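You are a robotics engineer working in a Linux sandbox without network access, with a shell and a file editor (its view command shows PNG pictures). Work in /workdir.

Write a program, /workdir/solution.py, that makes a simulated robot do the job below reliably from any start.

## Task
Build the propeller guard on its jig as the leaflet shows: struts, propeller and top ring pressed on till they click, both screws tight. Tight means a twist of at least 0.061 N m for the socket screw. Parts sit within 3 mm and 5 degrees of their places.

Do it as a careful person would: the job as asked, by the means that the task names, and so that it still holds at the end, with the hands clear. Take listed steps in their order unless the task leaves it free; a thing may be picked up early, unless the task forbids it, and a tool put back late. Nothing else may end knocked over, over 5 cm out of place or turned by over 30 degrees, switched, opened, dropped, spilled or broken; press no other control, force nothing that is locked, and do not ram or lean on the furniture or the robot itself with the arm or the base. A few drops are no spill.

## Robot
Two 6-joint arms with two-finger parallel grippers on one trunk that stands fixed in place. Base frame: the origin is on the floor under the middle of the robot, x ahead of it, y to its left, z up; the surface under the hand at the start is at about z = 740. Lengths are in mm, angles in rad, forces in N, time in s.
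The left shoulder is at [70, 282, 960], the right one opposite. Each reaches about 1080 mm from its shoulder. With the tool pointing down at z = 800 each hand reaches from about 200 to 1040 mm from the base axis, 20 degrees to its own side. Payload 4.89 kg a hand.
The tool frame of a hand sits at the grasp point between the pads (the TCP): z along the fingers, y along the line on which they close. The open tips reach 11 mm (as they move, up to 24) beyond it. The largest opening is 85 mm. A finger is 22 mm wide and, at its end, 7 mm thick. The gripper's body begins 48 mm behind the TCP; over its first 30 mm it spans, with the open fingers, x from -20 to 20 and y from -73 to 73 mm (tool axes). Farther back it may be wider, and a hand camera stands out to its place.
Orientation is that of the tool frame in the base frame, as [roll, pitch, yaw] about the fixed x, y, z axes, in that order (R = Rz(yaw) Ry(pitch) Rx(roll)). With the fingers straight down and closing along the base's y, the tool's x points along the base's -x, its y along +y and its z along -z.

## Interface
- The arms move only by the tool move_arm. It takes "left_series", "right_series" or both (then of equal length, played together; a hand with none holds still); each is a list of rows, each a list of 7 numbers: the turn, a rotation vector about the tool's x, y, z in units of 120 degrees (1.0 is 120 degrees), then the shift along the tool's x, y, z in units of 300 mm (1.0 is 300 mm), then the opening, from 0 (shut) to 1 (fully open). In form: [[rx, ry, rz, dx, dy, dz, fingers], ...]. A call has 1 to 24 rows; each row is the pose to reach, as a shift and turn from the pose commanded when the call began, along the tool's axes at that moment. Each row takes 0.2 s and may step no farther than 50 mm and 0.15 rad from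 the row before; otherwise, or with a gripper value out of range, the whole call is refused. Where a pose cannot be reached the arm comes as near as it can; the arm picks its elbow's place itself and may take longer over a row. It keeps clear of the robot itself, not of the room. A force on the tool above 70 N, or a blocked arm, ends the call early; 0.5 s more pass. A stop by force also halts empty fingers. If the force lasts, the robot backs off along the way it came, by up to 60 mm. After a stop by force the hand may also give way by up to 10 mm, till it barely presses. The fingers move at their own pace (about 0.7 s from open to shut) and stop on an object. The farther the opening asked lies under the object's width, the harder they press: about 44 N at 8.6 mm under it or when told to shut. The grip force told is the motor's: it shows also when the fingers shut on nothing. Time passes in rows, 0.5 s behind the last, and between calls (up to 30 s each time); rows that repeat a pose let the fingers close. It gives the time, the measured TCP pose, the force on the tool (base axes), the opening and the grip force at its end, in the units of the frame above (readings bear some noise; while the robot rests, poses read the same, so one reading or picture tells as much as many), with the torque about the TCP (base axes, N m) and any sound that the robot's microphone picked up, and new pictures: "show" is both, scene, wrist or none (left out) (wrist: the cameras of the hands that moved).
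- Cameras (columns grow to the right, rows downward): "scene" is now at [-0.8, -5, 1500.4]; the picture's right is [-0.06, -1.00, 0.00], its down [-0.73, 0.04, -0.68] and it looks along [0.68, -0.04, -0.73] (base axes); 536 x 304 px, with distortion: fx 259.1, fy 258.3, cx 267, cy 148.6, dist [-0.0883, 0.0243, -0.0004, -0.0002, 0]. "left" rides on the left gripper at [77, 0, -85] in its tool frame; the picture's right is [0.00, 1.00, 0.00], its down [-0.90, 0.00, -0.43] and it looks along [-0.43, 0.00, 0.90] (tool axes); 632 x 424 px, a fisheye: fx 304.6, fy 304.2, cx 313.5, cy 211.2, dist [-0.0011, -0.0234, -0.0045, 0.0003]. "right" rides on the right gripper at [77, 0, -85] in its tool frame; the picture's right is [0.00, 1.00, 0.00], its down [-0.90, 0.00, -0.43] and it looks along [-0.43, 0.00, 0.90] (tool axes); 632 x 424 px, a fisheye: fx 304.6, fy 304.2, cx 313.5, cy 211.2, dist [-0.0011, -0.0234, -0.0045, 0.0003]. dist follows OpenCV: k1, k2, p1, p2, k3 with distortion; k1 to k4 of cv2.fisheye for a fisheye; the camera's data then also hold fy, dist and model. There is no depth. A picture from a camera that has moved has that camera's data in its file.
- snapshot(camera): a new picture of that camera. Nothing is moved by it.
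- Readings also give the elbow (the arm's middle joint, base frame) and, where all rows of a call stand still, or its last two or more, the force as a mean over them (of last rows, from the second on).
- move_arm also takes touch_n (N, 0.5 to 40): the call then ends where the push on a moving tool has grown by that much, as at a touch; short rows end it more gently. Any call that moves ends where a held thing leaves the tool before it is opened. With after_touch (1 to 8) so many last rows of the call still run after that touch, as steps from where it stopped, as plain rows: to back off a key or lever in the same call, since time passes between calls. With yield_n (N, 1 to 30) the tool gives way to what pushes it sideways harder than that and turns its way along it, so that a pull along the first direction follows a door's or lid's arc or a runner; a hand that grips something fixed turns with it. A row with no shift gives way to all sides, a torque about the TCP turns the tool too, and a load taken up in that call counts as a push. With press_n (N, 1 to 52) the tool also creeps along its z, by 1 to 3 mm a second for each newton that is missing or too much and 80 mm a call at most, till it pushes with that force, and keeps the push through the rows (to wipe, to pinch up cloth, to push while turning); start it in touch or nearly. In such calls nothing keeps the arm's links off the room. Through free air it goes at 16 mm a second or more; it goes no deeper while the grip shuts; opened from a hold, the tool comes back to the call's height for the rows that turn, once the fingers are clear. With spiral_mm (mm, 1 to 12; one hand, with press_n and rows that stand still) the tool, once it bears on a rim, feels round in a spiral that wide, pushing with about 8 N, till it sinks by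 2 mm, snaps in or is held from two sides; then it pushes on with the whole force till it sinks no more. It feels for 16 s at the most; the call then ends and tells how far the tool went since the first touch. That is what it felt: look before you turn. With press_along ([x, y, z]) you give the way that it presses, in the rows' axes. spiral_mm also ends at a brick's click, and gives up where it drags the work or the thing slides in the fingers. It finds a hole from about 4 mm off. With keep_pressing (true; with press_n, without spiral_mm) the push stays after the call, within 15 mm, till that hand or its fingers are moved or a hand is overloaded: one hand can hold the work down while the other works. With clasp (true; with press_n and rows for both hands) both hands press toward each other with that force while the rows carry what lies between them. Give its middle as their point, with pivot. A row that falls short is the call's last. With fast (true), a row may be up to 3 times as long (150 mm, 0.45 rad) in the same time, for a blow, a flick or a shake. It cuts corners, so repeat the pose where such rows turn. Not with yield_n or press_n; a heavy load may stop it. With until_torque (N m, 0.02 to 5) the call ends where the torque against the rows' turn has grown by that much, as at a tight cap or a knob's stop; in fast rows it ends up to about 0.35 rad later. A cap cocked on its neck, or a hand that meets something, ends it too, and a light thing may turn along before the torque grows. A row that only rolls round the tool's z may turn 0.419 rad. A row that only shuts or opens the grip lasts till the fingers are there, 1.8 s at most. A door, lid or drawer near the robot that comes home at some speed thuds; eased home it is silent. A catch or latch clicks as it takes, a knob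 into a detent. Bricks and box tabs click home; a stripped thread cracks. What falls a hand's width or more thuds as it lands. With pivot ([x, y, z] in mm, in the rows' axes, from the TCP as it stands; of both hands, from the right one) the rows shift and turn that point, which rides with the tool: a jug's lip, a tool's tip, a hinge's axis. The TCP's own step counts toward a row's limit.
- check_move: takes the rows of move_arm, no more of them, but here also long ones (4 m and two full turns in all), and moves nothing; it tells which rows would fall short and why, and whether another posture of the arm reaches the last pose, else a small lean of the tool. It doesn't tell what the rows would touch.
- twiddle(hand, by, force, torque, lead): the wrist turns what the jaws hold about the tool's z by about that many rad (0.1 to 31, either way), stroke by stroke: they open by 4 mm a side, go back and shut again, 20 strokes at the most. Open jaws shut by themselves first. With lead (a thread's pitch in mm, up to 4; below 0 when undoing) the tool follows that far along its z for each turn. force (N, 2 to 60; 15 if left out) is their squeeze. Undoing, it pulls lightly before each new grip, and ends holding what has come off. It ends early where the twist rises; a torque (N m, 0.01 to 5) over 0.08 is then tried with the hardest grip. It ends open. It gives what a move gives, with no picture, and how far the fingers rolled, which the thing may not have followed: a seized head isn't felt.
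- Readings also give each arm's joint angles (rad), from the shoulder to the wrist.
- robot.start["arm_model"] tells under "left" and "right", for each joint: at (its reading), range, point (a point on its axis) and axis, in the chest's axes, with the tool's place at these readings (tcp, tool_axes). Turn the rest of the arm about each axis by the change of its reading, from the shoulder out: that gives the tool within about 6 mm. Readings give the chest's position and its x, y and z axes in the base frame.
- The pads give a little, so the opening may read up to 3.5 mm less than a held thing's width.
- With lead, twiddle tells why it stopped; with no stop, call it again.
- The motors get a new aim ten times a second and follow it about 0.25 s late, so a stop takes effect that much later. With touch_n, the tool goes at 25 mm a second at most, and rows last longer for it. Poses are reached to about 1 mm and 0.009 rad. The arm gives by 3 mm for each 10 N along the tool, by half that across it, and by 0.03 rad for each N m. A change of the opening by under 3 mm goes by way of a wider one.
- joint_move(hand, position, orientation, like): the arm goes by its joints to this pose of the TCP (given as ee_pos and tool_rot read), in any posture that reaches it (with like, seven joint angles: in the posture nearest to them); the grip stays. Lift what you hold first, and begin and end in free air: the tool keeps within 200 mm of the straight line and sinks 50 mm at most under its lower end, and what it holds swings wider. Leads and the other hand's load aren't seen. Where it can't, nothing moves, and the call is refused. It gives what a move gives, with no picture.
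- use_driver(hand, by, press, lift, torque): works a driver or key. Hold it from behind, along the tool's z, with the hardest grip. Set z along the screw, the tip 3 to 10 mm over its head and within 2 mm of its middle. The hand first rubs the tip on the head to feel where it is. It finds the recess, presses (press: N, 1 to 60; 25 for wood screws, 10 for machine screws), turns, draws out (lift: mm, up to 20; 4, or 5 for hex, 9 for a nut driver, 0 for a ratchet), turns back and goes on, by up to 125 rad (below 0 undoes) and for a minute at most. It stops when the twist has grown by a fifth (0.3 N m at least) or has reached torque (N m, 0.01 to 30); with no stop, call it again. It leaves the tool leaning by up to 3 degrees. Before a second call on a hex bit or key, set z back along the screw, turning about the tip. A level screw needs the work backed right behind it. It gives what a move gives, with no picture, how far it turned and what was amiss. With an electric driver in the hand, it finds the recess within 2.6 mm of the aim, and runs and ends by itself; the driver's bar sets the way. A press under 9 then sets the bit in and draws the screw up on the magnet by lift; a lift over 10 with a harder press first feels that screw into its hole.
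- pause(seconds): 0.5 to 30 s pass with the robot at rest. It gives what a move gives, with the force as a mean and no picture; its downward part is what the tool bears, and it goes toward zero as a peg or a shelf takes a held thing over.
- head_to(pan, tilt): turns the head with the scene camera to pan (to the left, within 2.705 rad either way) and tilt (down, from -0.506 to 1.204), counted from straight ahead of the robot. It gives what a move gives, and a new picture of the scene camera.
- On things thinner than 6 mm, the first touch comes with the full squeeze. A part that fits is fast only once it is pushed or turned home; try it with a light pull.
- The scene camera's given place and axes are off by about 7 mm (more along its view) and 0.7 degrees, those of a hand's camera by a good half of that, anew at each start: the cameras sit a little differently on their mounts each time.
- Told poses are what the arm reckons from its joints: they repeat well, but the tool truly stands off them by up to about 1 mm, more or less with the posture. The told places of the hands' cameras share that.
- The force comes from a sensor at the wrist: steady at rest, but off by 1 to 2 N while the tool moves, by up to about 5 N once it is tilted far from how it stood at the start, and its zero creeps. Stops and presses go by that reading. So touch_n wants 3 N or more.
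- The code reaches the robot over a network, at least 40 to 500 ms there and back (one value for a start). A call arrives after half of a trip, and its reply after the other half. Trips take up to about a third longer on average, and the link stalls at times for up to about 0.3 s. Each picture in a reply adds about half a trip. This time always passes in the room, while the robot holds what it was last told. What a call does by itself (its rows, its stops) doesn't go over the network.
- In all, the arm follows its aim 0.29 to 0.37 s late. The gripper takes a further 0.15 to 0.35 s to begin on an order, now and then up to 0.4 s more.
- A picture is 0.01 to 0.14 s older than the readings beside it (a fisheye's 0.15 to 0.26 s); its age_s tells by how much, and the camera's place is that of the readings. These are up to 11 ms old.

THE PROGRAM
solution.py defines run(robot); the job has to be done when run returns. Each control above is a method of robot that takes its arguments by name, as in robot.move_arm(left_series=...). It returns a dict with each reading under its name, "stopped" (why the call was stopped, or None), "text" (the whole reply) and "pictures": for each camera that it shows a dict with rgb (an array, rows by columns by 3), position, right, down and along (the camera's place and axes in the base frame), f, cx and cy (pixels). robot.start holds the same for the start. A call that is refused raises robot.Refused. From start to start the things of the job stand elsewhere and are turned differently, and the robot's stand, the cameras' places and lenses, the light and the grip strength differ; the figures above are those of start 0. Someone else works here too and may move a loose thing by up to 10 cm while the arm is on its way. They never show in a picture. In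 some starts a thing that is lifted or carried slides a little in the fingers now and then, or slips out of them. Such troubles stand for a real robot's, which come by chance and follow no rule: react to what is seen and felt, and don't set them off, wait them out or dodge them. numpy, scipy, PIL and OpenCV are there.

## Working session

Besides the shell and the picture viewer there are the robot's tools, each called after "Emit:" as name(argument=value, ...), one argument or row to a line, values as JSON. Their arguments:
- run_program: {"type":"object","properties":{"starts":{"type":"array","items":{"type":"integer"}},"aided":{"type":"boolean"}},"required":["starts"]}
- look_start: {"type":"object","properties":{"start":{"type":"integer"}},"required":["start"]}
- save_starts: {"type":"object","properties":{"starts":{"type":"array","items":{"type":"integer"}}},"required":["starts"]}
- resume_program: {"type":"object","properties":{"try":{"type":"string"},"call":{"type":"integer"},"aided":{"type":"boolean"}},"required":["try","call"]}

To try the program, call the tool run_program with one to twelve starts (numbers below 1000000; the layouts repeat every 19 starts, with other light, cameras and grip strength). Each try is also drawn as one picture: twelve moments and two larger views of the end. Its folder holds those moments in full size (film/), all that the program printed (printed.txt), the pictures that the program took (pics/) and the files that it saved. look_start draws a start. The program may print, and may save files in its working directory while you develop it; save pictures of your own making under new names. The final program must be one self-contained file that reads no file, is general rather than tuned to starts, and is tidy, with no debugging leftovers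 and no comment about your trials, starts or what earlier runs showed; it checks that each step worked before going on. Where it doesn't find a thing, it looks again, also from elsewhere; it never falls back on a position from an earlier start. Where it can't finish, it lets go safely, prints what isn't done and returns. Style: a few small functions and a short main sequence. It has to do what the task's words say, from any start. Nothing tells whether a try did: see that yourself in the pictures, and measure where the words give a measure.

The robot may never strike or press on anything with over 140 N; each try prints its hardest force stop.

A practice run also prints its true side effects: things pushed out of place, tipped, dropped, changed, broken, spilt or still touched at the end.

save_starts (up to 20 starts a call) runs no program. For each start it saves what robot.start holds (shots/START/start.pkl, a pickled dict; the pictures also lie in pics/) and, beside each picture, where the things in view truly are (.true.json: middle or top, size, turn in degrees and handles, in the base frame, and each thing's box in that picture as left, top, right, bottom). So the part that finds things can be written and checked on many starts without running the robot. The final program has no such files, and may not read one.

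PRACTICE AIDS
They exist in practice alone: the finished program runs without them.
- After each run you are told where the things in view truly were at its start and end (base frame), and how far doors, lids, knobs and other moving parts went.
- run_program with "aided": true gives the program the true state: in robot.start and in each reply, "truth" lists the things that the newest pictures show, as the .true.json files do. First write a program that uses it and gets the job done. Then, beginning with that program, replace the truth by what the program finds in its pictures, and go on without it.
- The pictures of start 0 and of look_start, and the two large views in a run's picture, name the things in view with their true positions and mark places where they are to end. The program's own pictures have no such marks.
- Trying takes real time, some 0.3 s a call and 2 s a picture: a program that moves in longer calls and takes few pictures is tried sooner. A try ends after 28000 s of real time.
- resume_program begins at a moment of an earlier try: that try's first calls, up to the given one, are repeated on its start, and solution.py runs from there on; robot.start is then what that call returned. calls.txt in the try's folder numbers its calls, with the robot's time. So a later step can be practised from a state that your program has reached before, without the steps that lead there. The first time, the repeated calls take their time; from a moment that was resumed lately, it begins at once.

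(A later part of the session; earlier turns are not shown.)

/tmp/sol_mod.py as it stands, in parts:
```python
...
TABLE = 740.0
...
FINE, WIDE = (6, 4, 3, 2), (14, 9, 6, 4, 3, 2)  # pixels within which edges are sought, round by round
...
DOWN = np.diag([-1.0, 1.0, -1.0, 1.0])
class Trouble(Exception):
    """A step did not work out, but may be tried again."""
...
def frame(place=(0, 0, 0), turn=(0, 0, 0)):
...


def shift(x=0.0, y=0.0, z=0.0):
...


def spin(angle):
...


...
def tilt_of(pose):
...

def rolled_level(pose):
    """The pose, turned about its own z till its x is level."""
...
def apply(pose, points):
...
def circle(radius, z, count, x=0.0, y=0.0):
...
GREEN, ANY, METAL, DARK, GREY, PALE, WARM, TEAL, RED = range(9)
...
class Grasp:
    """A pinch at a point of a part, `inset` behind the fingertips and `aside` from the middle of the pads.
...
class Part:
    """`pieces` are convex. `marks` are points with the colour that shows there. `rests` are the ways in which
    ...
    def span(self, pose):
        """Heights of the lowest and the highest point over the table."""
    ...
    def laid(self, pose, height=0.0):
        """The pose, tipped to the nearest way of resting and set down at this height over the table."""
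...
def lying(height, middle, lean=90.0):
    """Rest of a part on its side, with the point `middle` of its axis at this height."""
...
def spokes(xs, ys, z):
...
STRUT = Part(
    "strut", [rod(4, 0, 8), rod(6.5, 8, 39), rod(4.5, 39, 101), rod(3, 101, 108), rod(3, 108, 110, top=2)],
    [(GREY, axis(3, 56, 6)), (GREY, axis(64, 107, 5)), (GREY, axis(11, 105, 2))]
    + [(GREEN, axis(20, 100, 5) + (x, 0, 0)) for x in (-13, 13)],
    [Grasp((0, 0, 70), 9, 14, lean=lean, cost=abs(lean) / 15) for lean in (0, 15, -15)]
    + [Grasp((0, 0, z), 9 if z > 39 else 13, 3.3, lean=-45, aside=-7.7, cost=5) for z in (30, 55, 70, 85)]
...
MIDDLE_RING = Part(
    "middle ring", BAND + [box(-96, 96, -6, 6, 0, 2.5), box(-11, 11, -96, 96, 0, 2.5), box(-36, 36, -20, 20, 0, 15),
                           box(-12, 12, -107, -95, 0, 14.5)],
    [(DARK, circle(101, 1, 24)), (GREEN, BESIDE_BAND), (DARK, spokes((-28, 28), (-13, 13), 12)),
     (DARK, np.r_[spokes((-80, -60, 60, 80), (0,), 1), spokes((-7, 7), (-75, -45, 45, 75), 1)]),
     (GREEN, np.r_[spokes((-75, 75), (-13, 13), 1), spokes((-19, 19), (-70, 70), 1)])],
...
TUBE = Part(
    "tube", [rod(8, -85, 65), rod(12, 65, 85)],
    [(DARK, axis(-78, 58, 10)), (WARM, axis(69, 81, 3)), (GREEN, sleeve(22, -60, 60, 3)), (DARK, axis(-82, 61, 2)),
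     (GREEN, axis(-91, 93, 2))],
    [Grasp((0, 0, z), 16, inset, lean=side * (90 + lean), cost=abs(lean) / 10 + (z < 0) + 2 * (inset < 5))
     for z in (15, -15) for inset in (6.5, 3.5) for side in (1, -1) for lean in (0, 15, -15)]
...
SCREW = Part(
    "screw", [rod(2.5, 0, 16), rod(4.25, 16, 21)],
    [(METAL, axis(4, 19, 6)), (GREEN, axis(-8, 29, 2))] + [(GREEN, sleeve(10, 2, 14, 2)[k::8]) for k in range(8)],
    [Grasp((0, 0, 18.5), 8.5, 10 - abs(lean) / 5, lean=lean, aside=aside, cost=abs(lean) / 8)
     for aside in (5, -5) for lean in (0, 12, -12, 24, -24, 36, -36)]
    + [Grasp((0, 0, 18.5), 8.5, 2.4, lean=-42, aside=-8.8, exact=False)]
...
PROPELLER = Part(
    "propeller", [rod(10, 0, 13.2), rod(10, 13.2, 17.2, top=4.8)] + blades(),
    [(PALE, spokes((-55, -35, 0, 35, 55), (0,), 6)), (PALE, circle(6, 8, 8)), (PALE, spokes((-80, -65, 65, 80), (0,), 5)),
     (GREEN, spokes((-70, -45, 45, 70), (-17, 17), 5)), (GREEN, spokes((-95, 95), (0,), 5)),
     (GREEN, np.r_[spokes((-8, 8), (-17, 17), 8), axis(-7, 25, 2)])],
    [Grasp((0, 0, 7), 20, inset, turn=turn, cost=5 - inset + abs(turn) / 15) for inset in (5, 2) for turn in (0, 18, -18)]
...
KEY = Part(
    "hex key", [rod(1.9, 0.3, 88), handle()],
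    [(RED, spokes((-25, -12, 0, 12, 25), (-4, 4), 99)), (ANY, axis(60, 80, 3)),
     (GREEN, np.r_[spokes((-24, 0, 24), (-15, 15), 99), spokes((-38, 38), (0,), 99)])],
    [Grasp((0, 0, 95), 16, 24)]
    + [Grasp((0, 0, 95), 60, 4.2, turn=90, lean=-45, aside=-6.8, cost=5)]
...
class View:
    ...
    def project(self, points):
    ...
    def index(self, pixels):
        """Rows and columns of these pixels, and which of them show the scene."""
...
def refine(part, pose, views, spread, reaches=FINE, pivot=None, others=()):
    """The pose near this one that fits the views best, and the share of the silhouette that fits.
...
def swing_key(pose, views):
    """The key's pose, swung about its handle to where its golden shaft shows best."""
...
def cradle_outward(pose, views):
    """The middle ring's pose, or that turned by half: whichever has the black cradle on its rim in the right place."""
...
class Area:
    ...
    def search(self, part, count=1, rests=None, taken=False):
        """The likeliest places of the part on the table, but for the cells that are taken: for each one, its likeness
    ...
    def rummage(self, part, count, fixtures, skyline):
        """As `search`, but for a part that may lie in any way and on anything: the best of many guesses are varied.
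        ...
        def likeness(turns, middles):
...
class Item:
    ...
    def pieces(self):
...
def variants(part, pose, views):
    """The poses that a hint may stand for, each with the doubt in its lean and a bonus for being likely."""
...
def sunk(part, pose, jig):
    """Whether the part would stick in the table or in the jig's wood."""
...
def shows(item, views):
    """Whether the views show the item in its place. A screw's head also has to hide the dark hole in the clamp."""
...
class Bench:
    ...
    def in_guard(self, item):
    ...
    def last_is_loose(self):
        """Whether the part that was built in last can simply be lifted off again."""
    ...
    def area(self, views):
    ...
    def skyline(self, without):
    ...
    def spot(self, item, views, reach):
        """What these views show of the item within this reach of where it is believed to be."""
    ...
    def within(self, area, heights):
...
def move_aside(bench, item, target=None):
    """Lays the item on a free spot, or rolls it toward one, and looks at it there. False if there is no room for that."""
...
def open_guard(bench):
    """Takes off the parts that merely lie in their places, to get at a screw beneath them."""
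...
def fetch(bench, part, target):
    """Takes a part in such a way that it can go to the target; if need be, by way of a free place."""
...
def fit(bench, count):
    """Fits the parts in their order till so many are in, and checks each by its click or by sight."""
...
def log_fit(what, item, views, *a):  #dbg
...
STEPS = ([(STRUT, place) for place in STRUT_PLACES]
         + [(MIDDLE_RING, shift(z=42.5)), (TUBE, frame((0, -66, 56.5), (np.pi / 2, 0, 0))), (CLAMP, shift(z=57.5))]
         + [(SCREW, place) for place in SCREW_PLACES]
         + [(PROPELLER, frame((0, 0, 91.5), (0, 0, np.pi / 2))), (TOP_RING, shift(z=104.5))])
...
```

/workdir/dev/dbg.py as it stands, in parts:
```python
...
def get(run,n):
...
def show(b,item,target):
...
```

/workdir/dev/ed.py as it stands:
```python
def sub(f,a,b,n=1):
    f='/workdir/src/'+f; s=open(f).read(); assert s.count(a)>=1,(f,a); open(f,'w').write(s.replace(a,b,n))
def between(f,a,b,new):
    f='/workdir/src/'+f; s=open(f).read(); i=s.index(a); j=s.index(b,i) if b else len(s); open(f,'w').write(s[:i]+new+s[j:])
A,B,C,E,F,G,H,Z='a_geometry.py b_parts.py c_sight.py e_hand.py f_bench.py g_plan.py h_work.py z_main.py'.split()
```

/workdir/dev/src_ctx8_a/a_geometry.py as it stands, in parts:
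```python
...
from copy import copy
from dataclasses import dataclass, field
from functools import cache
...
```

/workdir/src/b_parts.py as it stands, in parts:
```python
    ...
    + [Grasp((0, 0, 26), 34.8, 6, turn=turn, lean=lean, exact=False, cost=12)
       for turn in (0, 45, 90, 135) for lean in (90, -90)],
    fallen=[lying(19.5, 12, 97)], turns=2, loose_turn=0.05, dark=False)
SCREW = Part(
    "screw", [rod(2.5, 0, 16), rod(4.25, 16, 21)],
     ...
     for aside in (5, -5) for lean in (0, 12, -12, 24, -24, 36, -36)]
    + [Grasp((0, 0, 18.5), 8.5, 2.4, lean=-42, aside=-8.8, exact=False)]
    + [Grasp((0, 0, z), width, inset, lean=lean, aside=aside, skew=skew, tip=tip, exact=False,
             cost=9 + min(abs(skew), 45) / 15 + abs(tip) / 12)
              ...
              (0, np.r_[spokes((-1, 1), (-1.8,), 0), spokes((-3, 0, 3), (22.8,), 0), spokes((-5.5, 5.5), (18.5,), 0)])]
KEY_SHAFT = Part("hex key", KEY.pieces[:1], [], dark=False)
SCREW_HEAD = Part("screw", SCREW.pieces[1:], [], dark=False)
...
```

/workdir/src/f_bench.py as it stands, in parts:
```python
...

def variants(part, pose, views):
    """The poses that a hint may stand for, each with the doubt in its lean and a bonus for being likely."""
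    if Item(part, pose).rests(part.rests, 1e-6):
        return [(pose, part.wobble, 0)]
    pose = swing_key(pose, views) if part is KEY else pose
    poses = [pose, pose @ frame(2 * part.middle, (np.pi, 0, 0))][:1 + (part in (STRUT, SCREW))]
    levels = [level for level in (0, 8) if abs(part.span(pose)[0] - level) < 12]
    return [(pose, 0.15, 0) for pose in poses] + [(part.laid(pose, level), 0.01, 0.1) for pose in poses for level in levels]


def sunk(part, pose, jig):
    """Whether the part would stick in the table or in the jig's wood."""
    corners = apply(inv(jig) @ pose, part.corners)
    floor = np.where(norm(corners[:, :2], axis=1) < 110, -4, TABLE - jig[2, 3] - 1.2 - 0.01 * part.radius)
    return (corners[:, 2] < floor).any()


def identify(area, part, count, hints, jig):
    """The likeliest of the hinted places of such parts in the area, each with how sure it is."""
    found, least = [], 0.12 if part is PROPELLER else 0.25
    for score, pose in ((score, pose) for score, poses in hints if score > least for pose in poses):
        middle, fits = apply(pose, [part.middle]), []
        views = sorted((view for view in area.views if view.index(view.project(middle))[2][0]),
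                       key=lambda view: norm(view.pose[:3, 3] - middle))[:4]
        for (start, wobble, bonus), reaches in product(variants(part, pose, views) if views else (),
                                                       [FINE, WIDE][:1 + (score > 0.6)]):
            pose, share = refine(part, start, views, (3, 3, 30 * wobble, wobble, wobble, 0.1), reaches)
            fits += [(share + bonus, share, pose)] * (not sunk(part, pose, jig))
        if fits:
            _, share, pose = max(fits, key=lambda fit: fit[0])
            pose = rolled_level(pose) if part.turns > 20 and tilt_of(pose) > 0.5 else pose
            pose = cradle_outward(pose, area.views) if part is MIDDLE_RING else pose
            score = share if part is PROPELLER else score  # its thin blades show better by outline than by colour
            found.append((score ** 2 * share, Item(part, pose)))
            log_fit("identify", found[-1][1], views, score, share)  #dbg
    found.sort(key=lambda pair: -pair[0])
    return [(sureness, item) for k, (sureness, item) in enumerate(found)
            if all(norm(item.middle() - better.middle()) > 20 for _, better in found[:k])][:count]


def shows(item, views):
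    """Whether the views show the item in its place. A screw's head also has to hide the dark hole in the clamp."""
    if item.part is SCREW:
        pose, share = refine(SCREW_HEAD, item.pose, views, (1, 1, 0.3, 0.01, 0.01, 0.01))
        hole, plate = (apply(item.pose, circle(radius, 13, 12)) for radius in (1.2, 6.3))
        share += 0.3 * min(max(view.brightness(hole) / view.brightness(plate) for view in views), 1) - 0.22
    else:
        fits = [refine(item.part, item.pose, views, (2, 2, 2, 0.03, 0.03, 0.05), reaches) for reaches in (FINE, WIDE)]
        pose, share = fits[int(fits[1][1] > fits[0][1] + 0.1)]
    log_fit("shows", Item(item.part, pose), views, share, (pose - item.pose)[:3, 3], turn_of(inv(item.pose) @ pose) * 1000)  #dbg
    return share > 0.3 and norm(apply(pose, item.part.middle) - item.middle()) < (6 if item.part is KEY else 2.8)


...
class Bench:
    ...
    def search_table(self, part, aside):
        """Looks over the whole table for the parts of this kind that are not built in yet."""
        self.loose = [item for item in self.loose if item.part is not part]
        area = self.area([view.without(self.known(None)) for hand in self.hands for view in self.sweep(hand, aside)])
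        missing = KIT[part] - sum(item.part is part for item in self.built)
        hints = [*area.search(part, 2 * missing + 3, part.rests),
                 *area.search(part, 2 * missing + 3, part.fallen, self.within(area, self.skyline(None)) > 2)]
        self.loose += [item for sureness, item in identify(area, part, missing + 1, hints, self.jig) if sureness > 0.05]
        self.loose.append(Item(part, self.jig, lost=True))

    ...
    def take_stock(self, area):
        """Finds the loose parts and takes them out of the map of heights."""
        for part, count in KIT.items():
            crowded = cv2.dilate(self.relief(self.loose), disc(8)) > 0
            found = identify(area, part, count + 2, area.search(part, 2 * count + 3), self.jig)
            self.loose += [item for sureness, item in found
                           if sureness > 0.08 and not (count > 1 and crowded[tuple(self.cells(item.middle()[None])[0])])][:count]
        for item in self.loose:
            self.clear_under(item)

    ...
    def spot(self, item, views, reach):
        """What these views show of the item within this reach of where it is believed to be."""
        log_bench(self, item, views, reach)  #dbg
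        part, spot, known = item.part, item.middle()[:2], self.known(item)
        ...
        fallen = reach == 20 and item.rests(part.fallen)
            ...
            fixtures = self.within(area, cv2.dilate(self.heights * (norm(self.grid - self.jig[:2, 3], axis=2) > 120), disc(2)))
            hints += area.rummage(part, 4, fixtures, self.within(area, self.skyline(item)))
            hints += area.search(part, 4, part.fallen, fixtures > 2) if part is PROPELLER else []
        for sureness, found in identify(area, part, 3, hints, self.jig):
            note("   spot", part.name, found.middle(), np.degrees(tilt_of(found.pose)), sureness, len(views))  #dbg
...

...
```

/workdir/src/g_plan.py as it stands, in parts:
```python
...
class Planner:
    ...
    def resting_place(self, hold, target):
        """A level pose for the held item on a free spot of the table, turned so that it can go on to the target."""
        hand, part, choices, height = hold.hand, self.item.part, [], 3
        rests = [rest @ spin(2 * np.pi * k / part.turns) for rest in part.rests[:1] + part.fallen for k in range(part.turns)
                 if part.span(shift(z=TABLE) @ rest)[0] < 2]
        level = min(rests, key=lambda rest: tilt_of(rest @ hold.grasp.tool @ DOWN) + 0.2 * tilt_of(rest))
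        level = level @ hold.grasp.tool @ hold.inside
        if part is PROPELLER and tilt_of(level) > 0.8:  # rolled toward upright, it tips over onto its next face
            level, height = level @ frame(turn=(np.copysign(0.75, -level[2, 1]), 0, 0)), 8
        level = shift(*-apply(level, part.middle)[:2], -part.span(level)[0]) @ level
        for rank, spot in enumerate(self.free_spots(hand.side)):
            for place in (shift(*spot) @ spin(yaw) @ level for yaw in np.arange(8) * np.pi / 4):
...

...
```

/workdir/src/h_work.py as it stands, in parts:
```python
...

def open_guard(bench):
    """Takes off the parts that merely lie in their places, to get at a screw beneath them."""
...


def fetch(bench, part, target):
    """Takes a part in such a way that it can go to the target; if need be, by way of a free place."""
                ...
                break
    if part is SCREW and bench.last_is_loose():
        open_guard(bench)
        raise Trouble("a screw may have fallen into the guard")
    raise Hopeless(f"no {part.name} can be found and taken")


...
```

View /tmp/m.png

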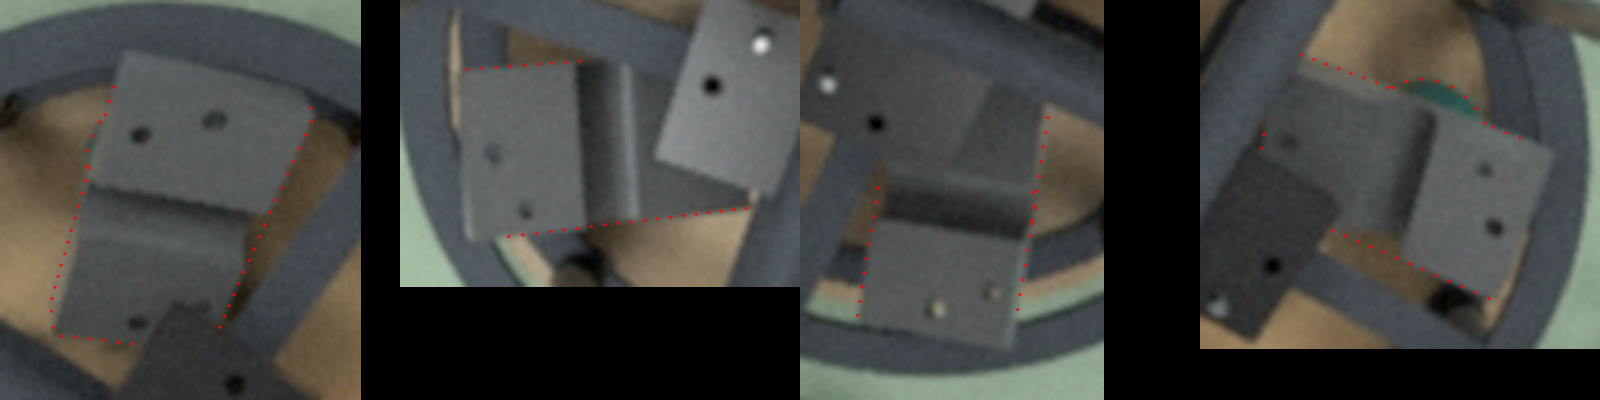

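```bash
cd /workdir/dev; cat > /tmp/x.py <<'E'
from ed import *
sub(A,"from dataclasses import dataclass, field","from dataclasses import dataclass, field, replace")
sub(B,"""       for turn in (0, 45, 90, 135) for lean in (90, -90)],
""","""       for turn in (0, 45, 90, 135) for lean in (90, -90)]
    + [Grasp((x, 0, 7), 40, 6, lean=lean, exact=False, cost=lean / 6) for x in (18, 0) for lean in range(105, 181, 15)],
""")
sub(B,"KEY_SHAFT = Part(","""OVERTURNED_CLAMP = replace(
    CLAMP, marks=[(ANY, spokes((-31, -15, 0, 15, 31), (-15, 0, 15), 3)), (ANY, circle(14, 26, 8)), CLAMP.marks[2]],
    rests=[lying(20, 21, 147)], fallen=[lying(20, 21, 131)])
KEY_SHAFT = Part(""")
sub(B,"""    + [Grasp((0, 0, 18.5), 8.5, 2.4, lean=-42, aside=-8.8, exact=False)]
""","""    + [Grasp((0, 0, 18.5), 8.5, 5, aside=5, exact=False, cost=6), Grasp((0, 0, 18.5), 8.5, 2.4, lean=-42, aside=-8.8, exact=False)]
""")
between(G,"        hand, part, choices, height","        level = shift(*-apply",'''        hand, part, choices, height = hold.hand, self.item.part, [], 3
        rests = [rest @ spin(2 * np.pi * k / part.turns) for rest in part.rests[:1] + part.fallen for k in range(part.turns)
                 if part.span(shift(z=TABLE) @ rest)[0] < 2]
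        level = min(rests, key=lambda rest: tilt_of(rest @ hold.grasp.tool @ DOWN) + 0.2 * tilt_of(rest))
        level = level @ hold.grasp.tool @ hold.inside
        if part is PROPELLER and tilt_of(level) > 0.8 or part is CLAMP and hold.grasp.lean > 90:
            roll = np.array((0.75, 0, 0) if part is PROPELLER else (0, 0.85, 0))  # set on edge, it tips toward upright
            level, height = min((DOWN @ hold.inside @ frame(turn=sign * roll) for sign in (1, -1)), key=tilt_of), 8
''')
between(F,"def variants(","def sunk(",'''def variants(part, pose, views):
    """The poses that a hint may stand for, each with the doubt in its lean and a bonus for being likely."""
    if Item(part, pose).rests(part.rests, 1e-6):
        return [(pose, part.wobble, 0)]
    pose = swing_key(pose, views) if part is KEY else pose
    poses = [pose, pose @ frame(2 * part.middle, (np.pi, 0, 0))][:1 + (part in (STRUT, SCREW))]
    levels = [level for level in (0, 8) if abs(part.span(pose)[0] - level) < 12]
    nudged = [shift(*nudge) @ pose for nudge in 3 * np.r_[np.eye(3), -np.eye(3)] if part in (TUBE, CLAMP, PROPELLER)]
    return ([(pose, 0.15, 0) for pose in poses + nudged]
            + [(part.laid(pose, level), 0.01, 0.1) for pose in poses for level in levels])


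''')
between(F,"def identify(","def shows(",'''def likeness(part, pose, colour, share):
    """How sure a find is, by its colours and by the share of its outline that fits."""
    if part is PROPELLER or part is CLAMP and tilt_of(pose) > 2:  # too many other things are as pale
        return share ** 3
    return max(colour, share * (part is TUBE)) ** 2 * share


def identify(area, part, count, hints, built):
    """The likeliest of the hinted places of such parts in the area, each with how sure it is."""
    found, least = [], 0.12 if part is PROPELLER else 0.25
    for score, pose in ((score, pose) for score, poses in hints if score > least for pose in poses):
        middle, fits = apply(pose, [part.middle]), []
        roof = [piece for item in built for piece in item.pieces() if piece[:, 2].min() > middle[0, 2] + 10]
        views = sorted((view for view in area.views if view.index(view.project(middle))[2][0]),
                       key=lambda view: norm(view.pose[:3, 3] - middle))[:4]
        for (start, wobble, bonus), reaches in product(variants(part, pose, views) if views else (),
                                                       [FINE, WIDE][:1 + (score > 0.6)]):
            pose, share = refine(part, start, views, (3, 3, 30 * wobble, wobble, wobble, 0.1), reaches, others=roof)
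            fits += [(share + bonus, share, pose)] * (not sunk(part, pose, built[0].pose))
        if fits:
            _, share, pose = max(fits, key=lambda fit: fit[0])
            pose = rolled_level(pose) if part.turns > 20 and tilt_of(pose) > 0.5 else pose
            pose = cradle_outward(pose, area.views) if part is MIDDLE_RING else pose
            found.append((likeness(part, pose, score, share), Item(part, pose)))
            log_fit("identify", found[-1][1], views, score, share)  #dbg
    found.sort(key=lambda pair: -pair[0])
    return [(sureness, item) for k, (sureness, item) in enumerate(found)
            if all(norm(item.middle() - better.middle()) > 20 for _, better in found[:k])][:count]


''')
sub(F,"hints, self.jig) if sureness","hints, self.built) if sureness")
sub(F,"area.search(part, 2 * count + 3), self.jig)","area.search(part, 2 * count + 3), self.built)")
sub(F,"identify(area, part, 3, hints, self.jig)","identify(area, part, 3, hints, self.built)")
sub(F,"""            hints += area.rummage(part, 4, fixtures, self.within(area, self.skyline(item)))
""","""            for looks in [part, OVERTURNED_CLAMP][:1 + (part is CLAMP)]:
                hints += area.rummage(looks, 4, fixtures, self.within(area, self.skyline(item)))
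""")
between(H,"def open_guard(","def fetch(",'''def open_guard(bench, part):
    """Takes off the parts that merely lie in their places, to get at a part that may have fallen beneath them."""
    bench.loose = [item for item in bench.loose if item.part is not part or not bench.in_guard(item)]
    while bench.last_is_loose():
        item = bench.built.pop()
        target, item.pose = item.pose, shift(z=4 * (item.part is SCREW)) @ item.pose
        bench.loose.append(item)
        move_aside(bench, item, target)
    bench.loose.append(Item(part, bench.jig, lost=True))


''')
sub(H,"""    if part is SCREW and bench.last_is_loose():
        open_guard(bench)
        raise Trouble("a screw may have fallen into the guard")""","""    if bench.last_is_loose():
        open_guard(bench, part)
        raise Trouble(f"a {part.name} may have fallen into the guard")""")
E
python - < /tmp/x.py; cat > /tmp/x.py <<'E'
from dbg import *
S.note=lambda *a: 'spot' in a[0] and print(*[np.round(x,2) if isinstance(x,(float,np.floating)) else x for x in a])
t=time.time(); b,i=get('042_start79',75); print(time.time()-t); show(b,i,b.jig@STEPS[7][1])
t=time.time(); b,i=get('042_start88',100); print(time.time()-t); show(b,i,b.jig@STEPS[8][1])
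b.built=b.built[:7]; show(b,i,b.jig@STEPS[8][1])
i.pose=shift(0,-220,-8)@i.pose; show(b,i,b.jig@STEPS[8][1])
for n in (126,130):
    b,item,vs,reach=views('042_start88',n); print(b.spot(item,vs,reach) is not None)
E
python - < /tmp/x.py
```

```text
   spot tube [760.42 -40.46 809.05] 81.6 0.64 4
8.752726078033447
tube [760. -40. 809.] aside (np.float64(1.8), 'right', (0, 0, 15), 90, 0.0, 0.0)
   place [ 706. -320.  750.] 89.0 (np.float64(2.3), 'right') t 3.4
   spot motor clamp [705.67  12.43 769.09] 145.63 0.51 4
19.672125101089478
motor clamp [706.  12. 769.] aside None
motor clamp [706.  12. 769.] aside (np.float64(30.7), 'left', (0, 0, 7), 165, 0.0, 0.0)
   place [697. 266. 768.] 116.0 None t 1.0
motor clamp [ 706. -208.  761.] aside (np.float64(20.9), 'right', (0, 0, 7), 105, 0.0, 0.0)
   place [ 625. -130.  782.] 56.0 (np.float64(5.5), 'right') t 0.1
   spot motor clamp [1006.84 -205.16  844.  ] 105.81 0.24 4
   spot motor clamp [1017.73 -314.09  764.81] 97.15 0.18 4
   spot motor clamp [ 999.5  -210.75  868.89] 84.5 0.17 4
False
   spot motor clamp [1003.96 -202.65  849.98] 103.87 0.2 4
   spot motor clamp [1026.15 -319.64  767.98] 96.88 0.19 4
   spot motor clamp [1048.67 -314.81  761.26] 0.03 0.15 4
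False
```

```bash
cd /workdir; wc -l src/*.py; cat dev/harness2.py
```

```text
   86 src/a_geometry.py
  209 src/b_parts.py
  337 src/c_sight.py
  151 src/e_hand.py
  318 src/f_bench.py
  122 src/g_plan.py
  385 src/h_work.py
   19 src/y_debug.py
   26 src/z_main.py
 1653 total
starts in ONE run_program call run in PARALLEL (~26-30 min wall each); ~430MB peak per program; /tmp/mon.log = memory monitor
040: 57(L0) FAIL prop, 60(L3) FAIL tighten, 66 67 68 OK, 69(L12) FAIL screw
# practice harness: whole builds with parts dropped on purpose, chosen by a seed from the start
exec(open("/workdir/dev/harness.py").read().split("def run(robot)")[0])
_gauge = Hold.gauge
def _drop_gauge(self):
    if not DROP_SPEC["steps"].get("gauge"): return _gauge(self)
    hand, phase = self.hand, DROP_SPEC["steps"]["gauge"].pop(0)
    if hand.aim[2, 3] < LOW - 1: hand.go(raised(hand.aim, LOW), step=25)
    poses = hand.path(hand.within_reach(raised(hand.aim, HIGH)), 45); n = int(len(poses) * phase)
    poses = (poses + [poses[-1]] * 8)[:n + 3]
    steps = [inv(hand.aim) @ pose for pose in poses]
    rows = [[*turn_of(s) * 1.5 / np.pi, *s[:3, 3] / 300, 0 if j < n else (self.grasp.width + 8) / 85] for j, s in enumerate(steps)]
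    hand.read(hand.robot.move_arm(**{hand.name + "_series": rows}))
    hand.aim, hand.opening = hand.pose, min(self.grasp.width + 8, 85)
    note("DROP key", phase, hand.pose[:3, 3] - self.bench.jig[:3, 3])
    raise Trouble("dropped on purpose")
Hold.gauge = _drop_gauge
def run(robot):
    rng = np.random.default_rng(int(robot.start["pictures"]["scene"]["rgb"].astype(np.int64).sum()) + DROP_SPEC.get("seed", 0))
    ph = lambda: [round(float(rng.uniform(*DROP_SPEC.get("phase", (0.0, 1.2)))), 2)]
    P = DROP_SPEC["p"]; steps = {}
    for name, k in (("strut", int(rng.integers(1, 7))), ("mid", 7), ("tube", 8), ("clamp", 9), ("screw", int(rng.integers(10, 12))), ("key", "gauge"), ("prop", 12), ("top", 13)):
        if rng.random() < P.get(name, 0): steps[k] = ph()
    DROP_SPEC["steps"] = steps; note("SPEC", steps); print(steps)
    robot = Counting(robot); CALLS[1] = DROP_SPEC.get("cap", 900); bench = Bench(robot)
    for n in [*range(13), *(["k", 15] if "gauge" in steps else []), 16, 17, 18]:
        if n in (16, 17) and not any(steps.get(k) for k in (12, 13)): break
        try:
            persist(bench, *((hold_key,) if n == "k" else TASKS[n][1:]))
        except Exception as e:
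            print("FAILED", n, repr(e), flush=True); note("FAILED", n, traceback.format_exc()[-600:] if not isinstance(e, Hopeless) else e)
            if isinstance(e, SystemError): return
            recover(bench); bench.loose = [i for i in bench.loose if not i.lost]
            if n in (11, 12, 16):
                part, place = STEPS[len(bench.built) - 1]; bench.built.append(Item(part, bench.jig @ place))
            elif n not in ("k", 15): break
    bench.use(None)
```

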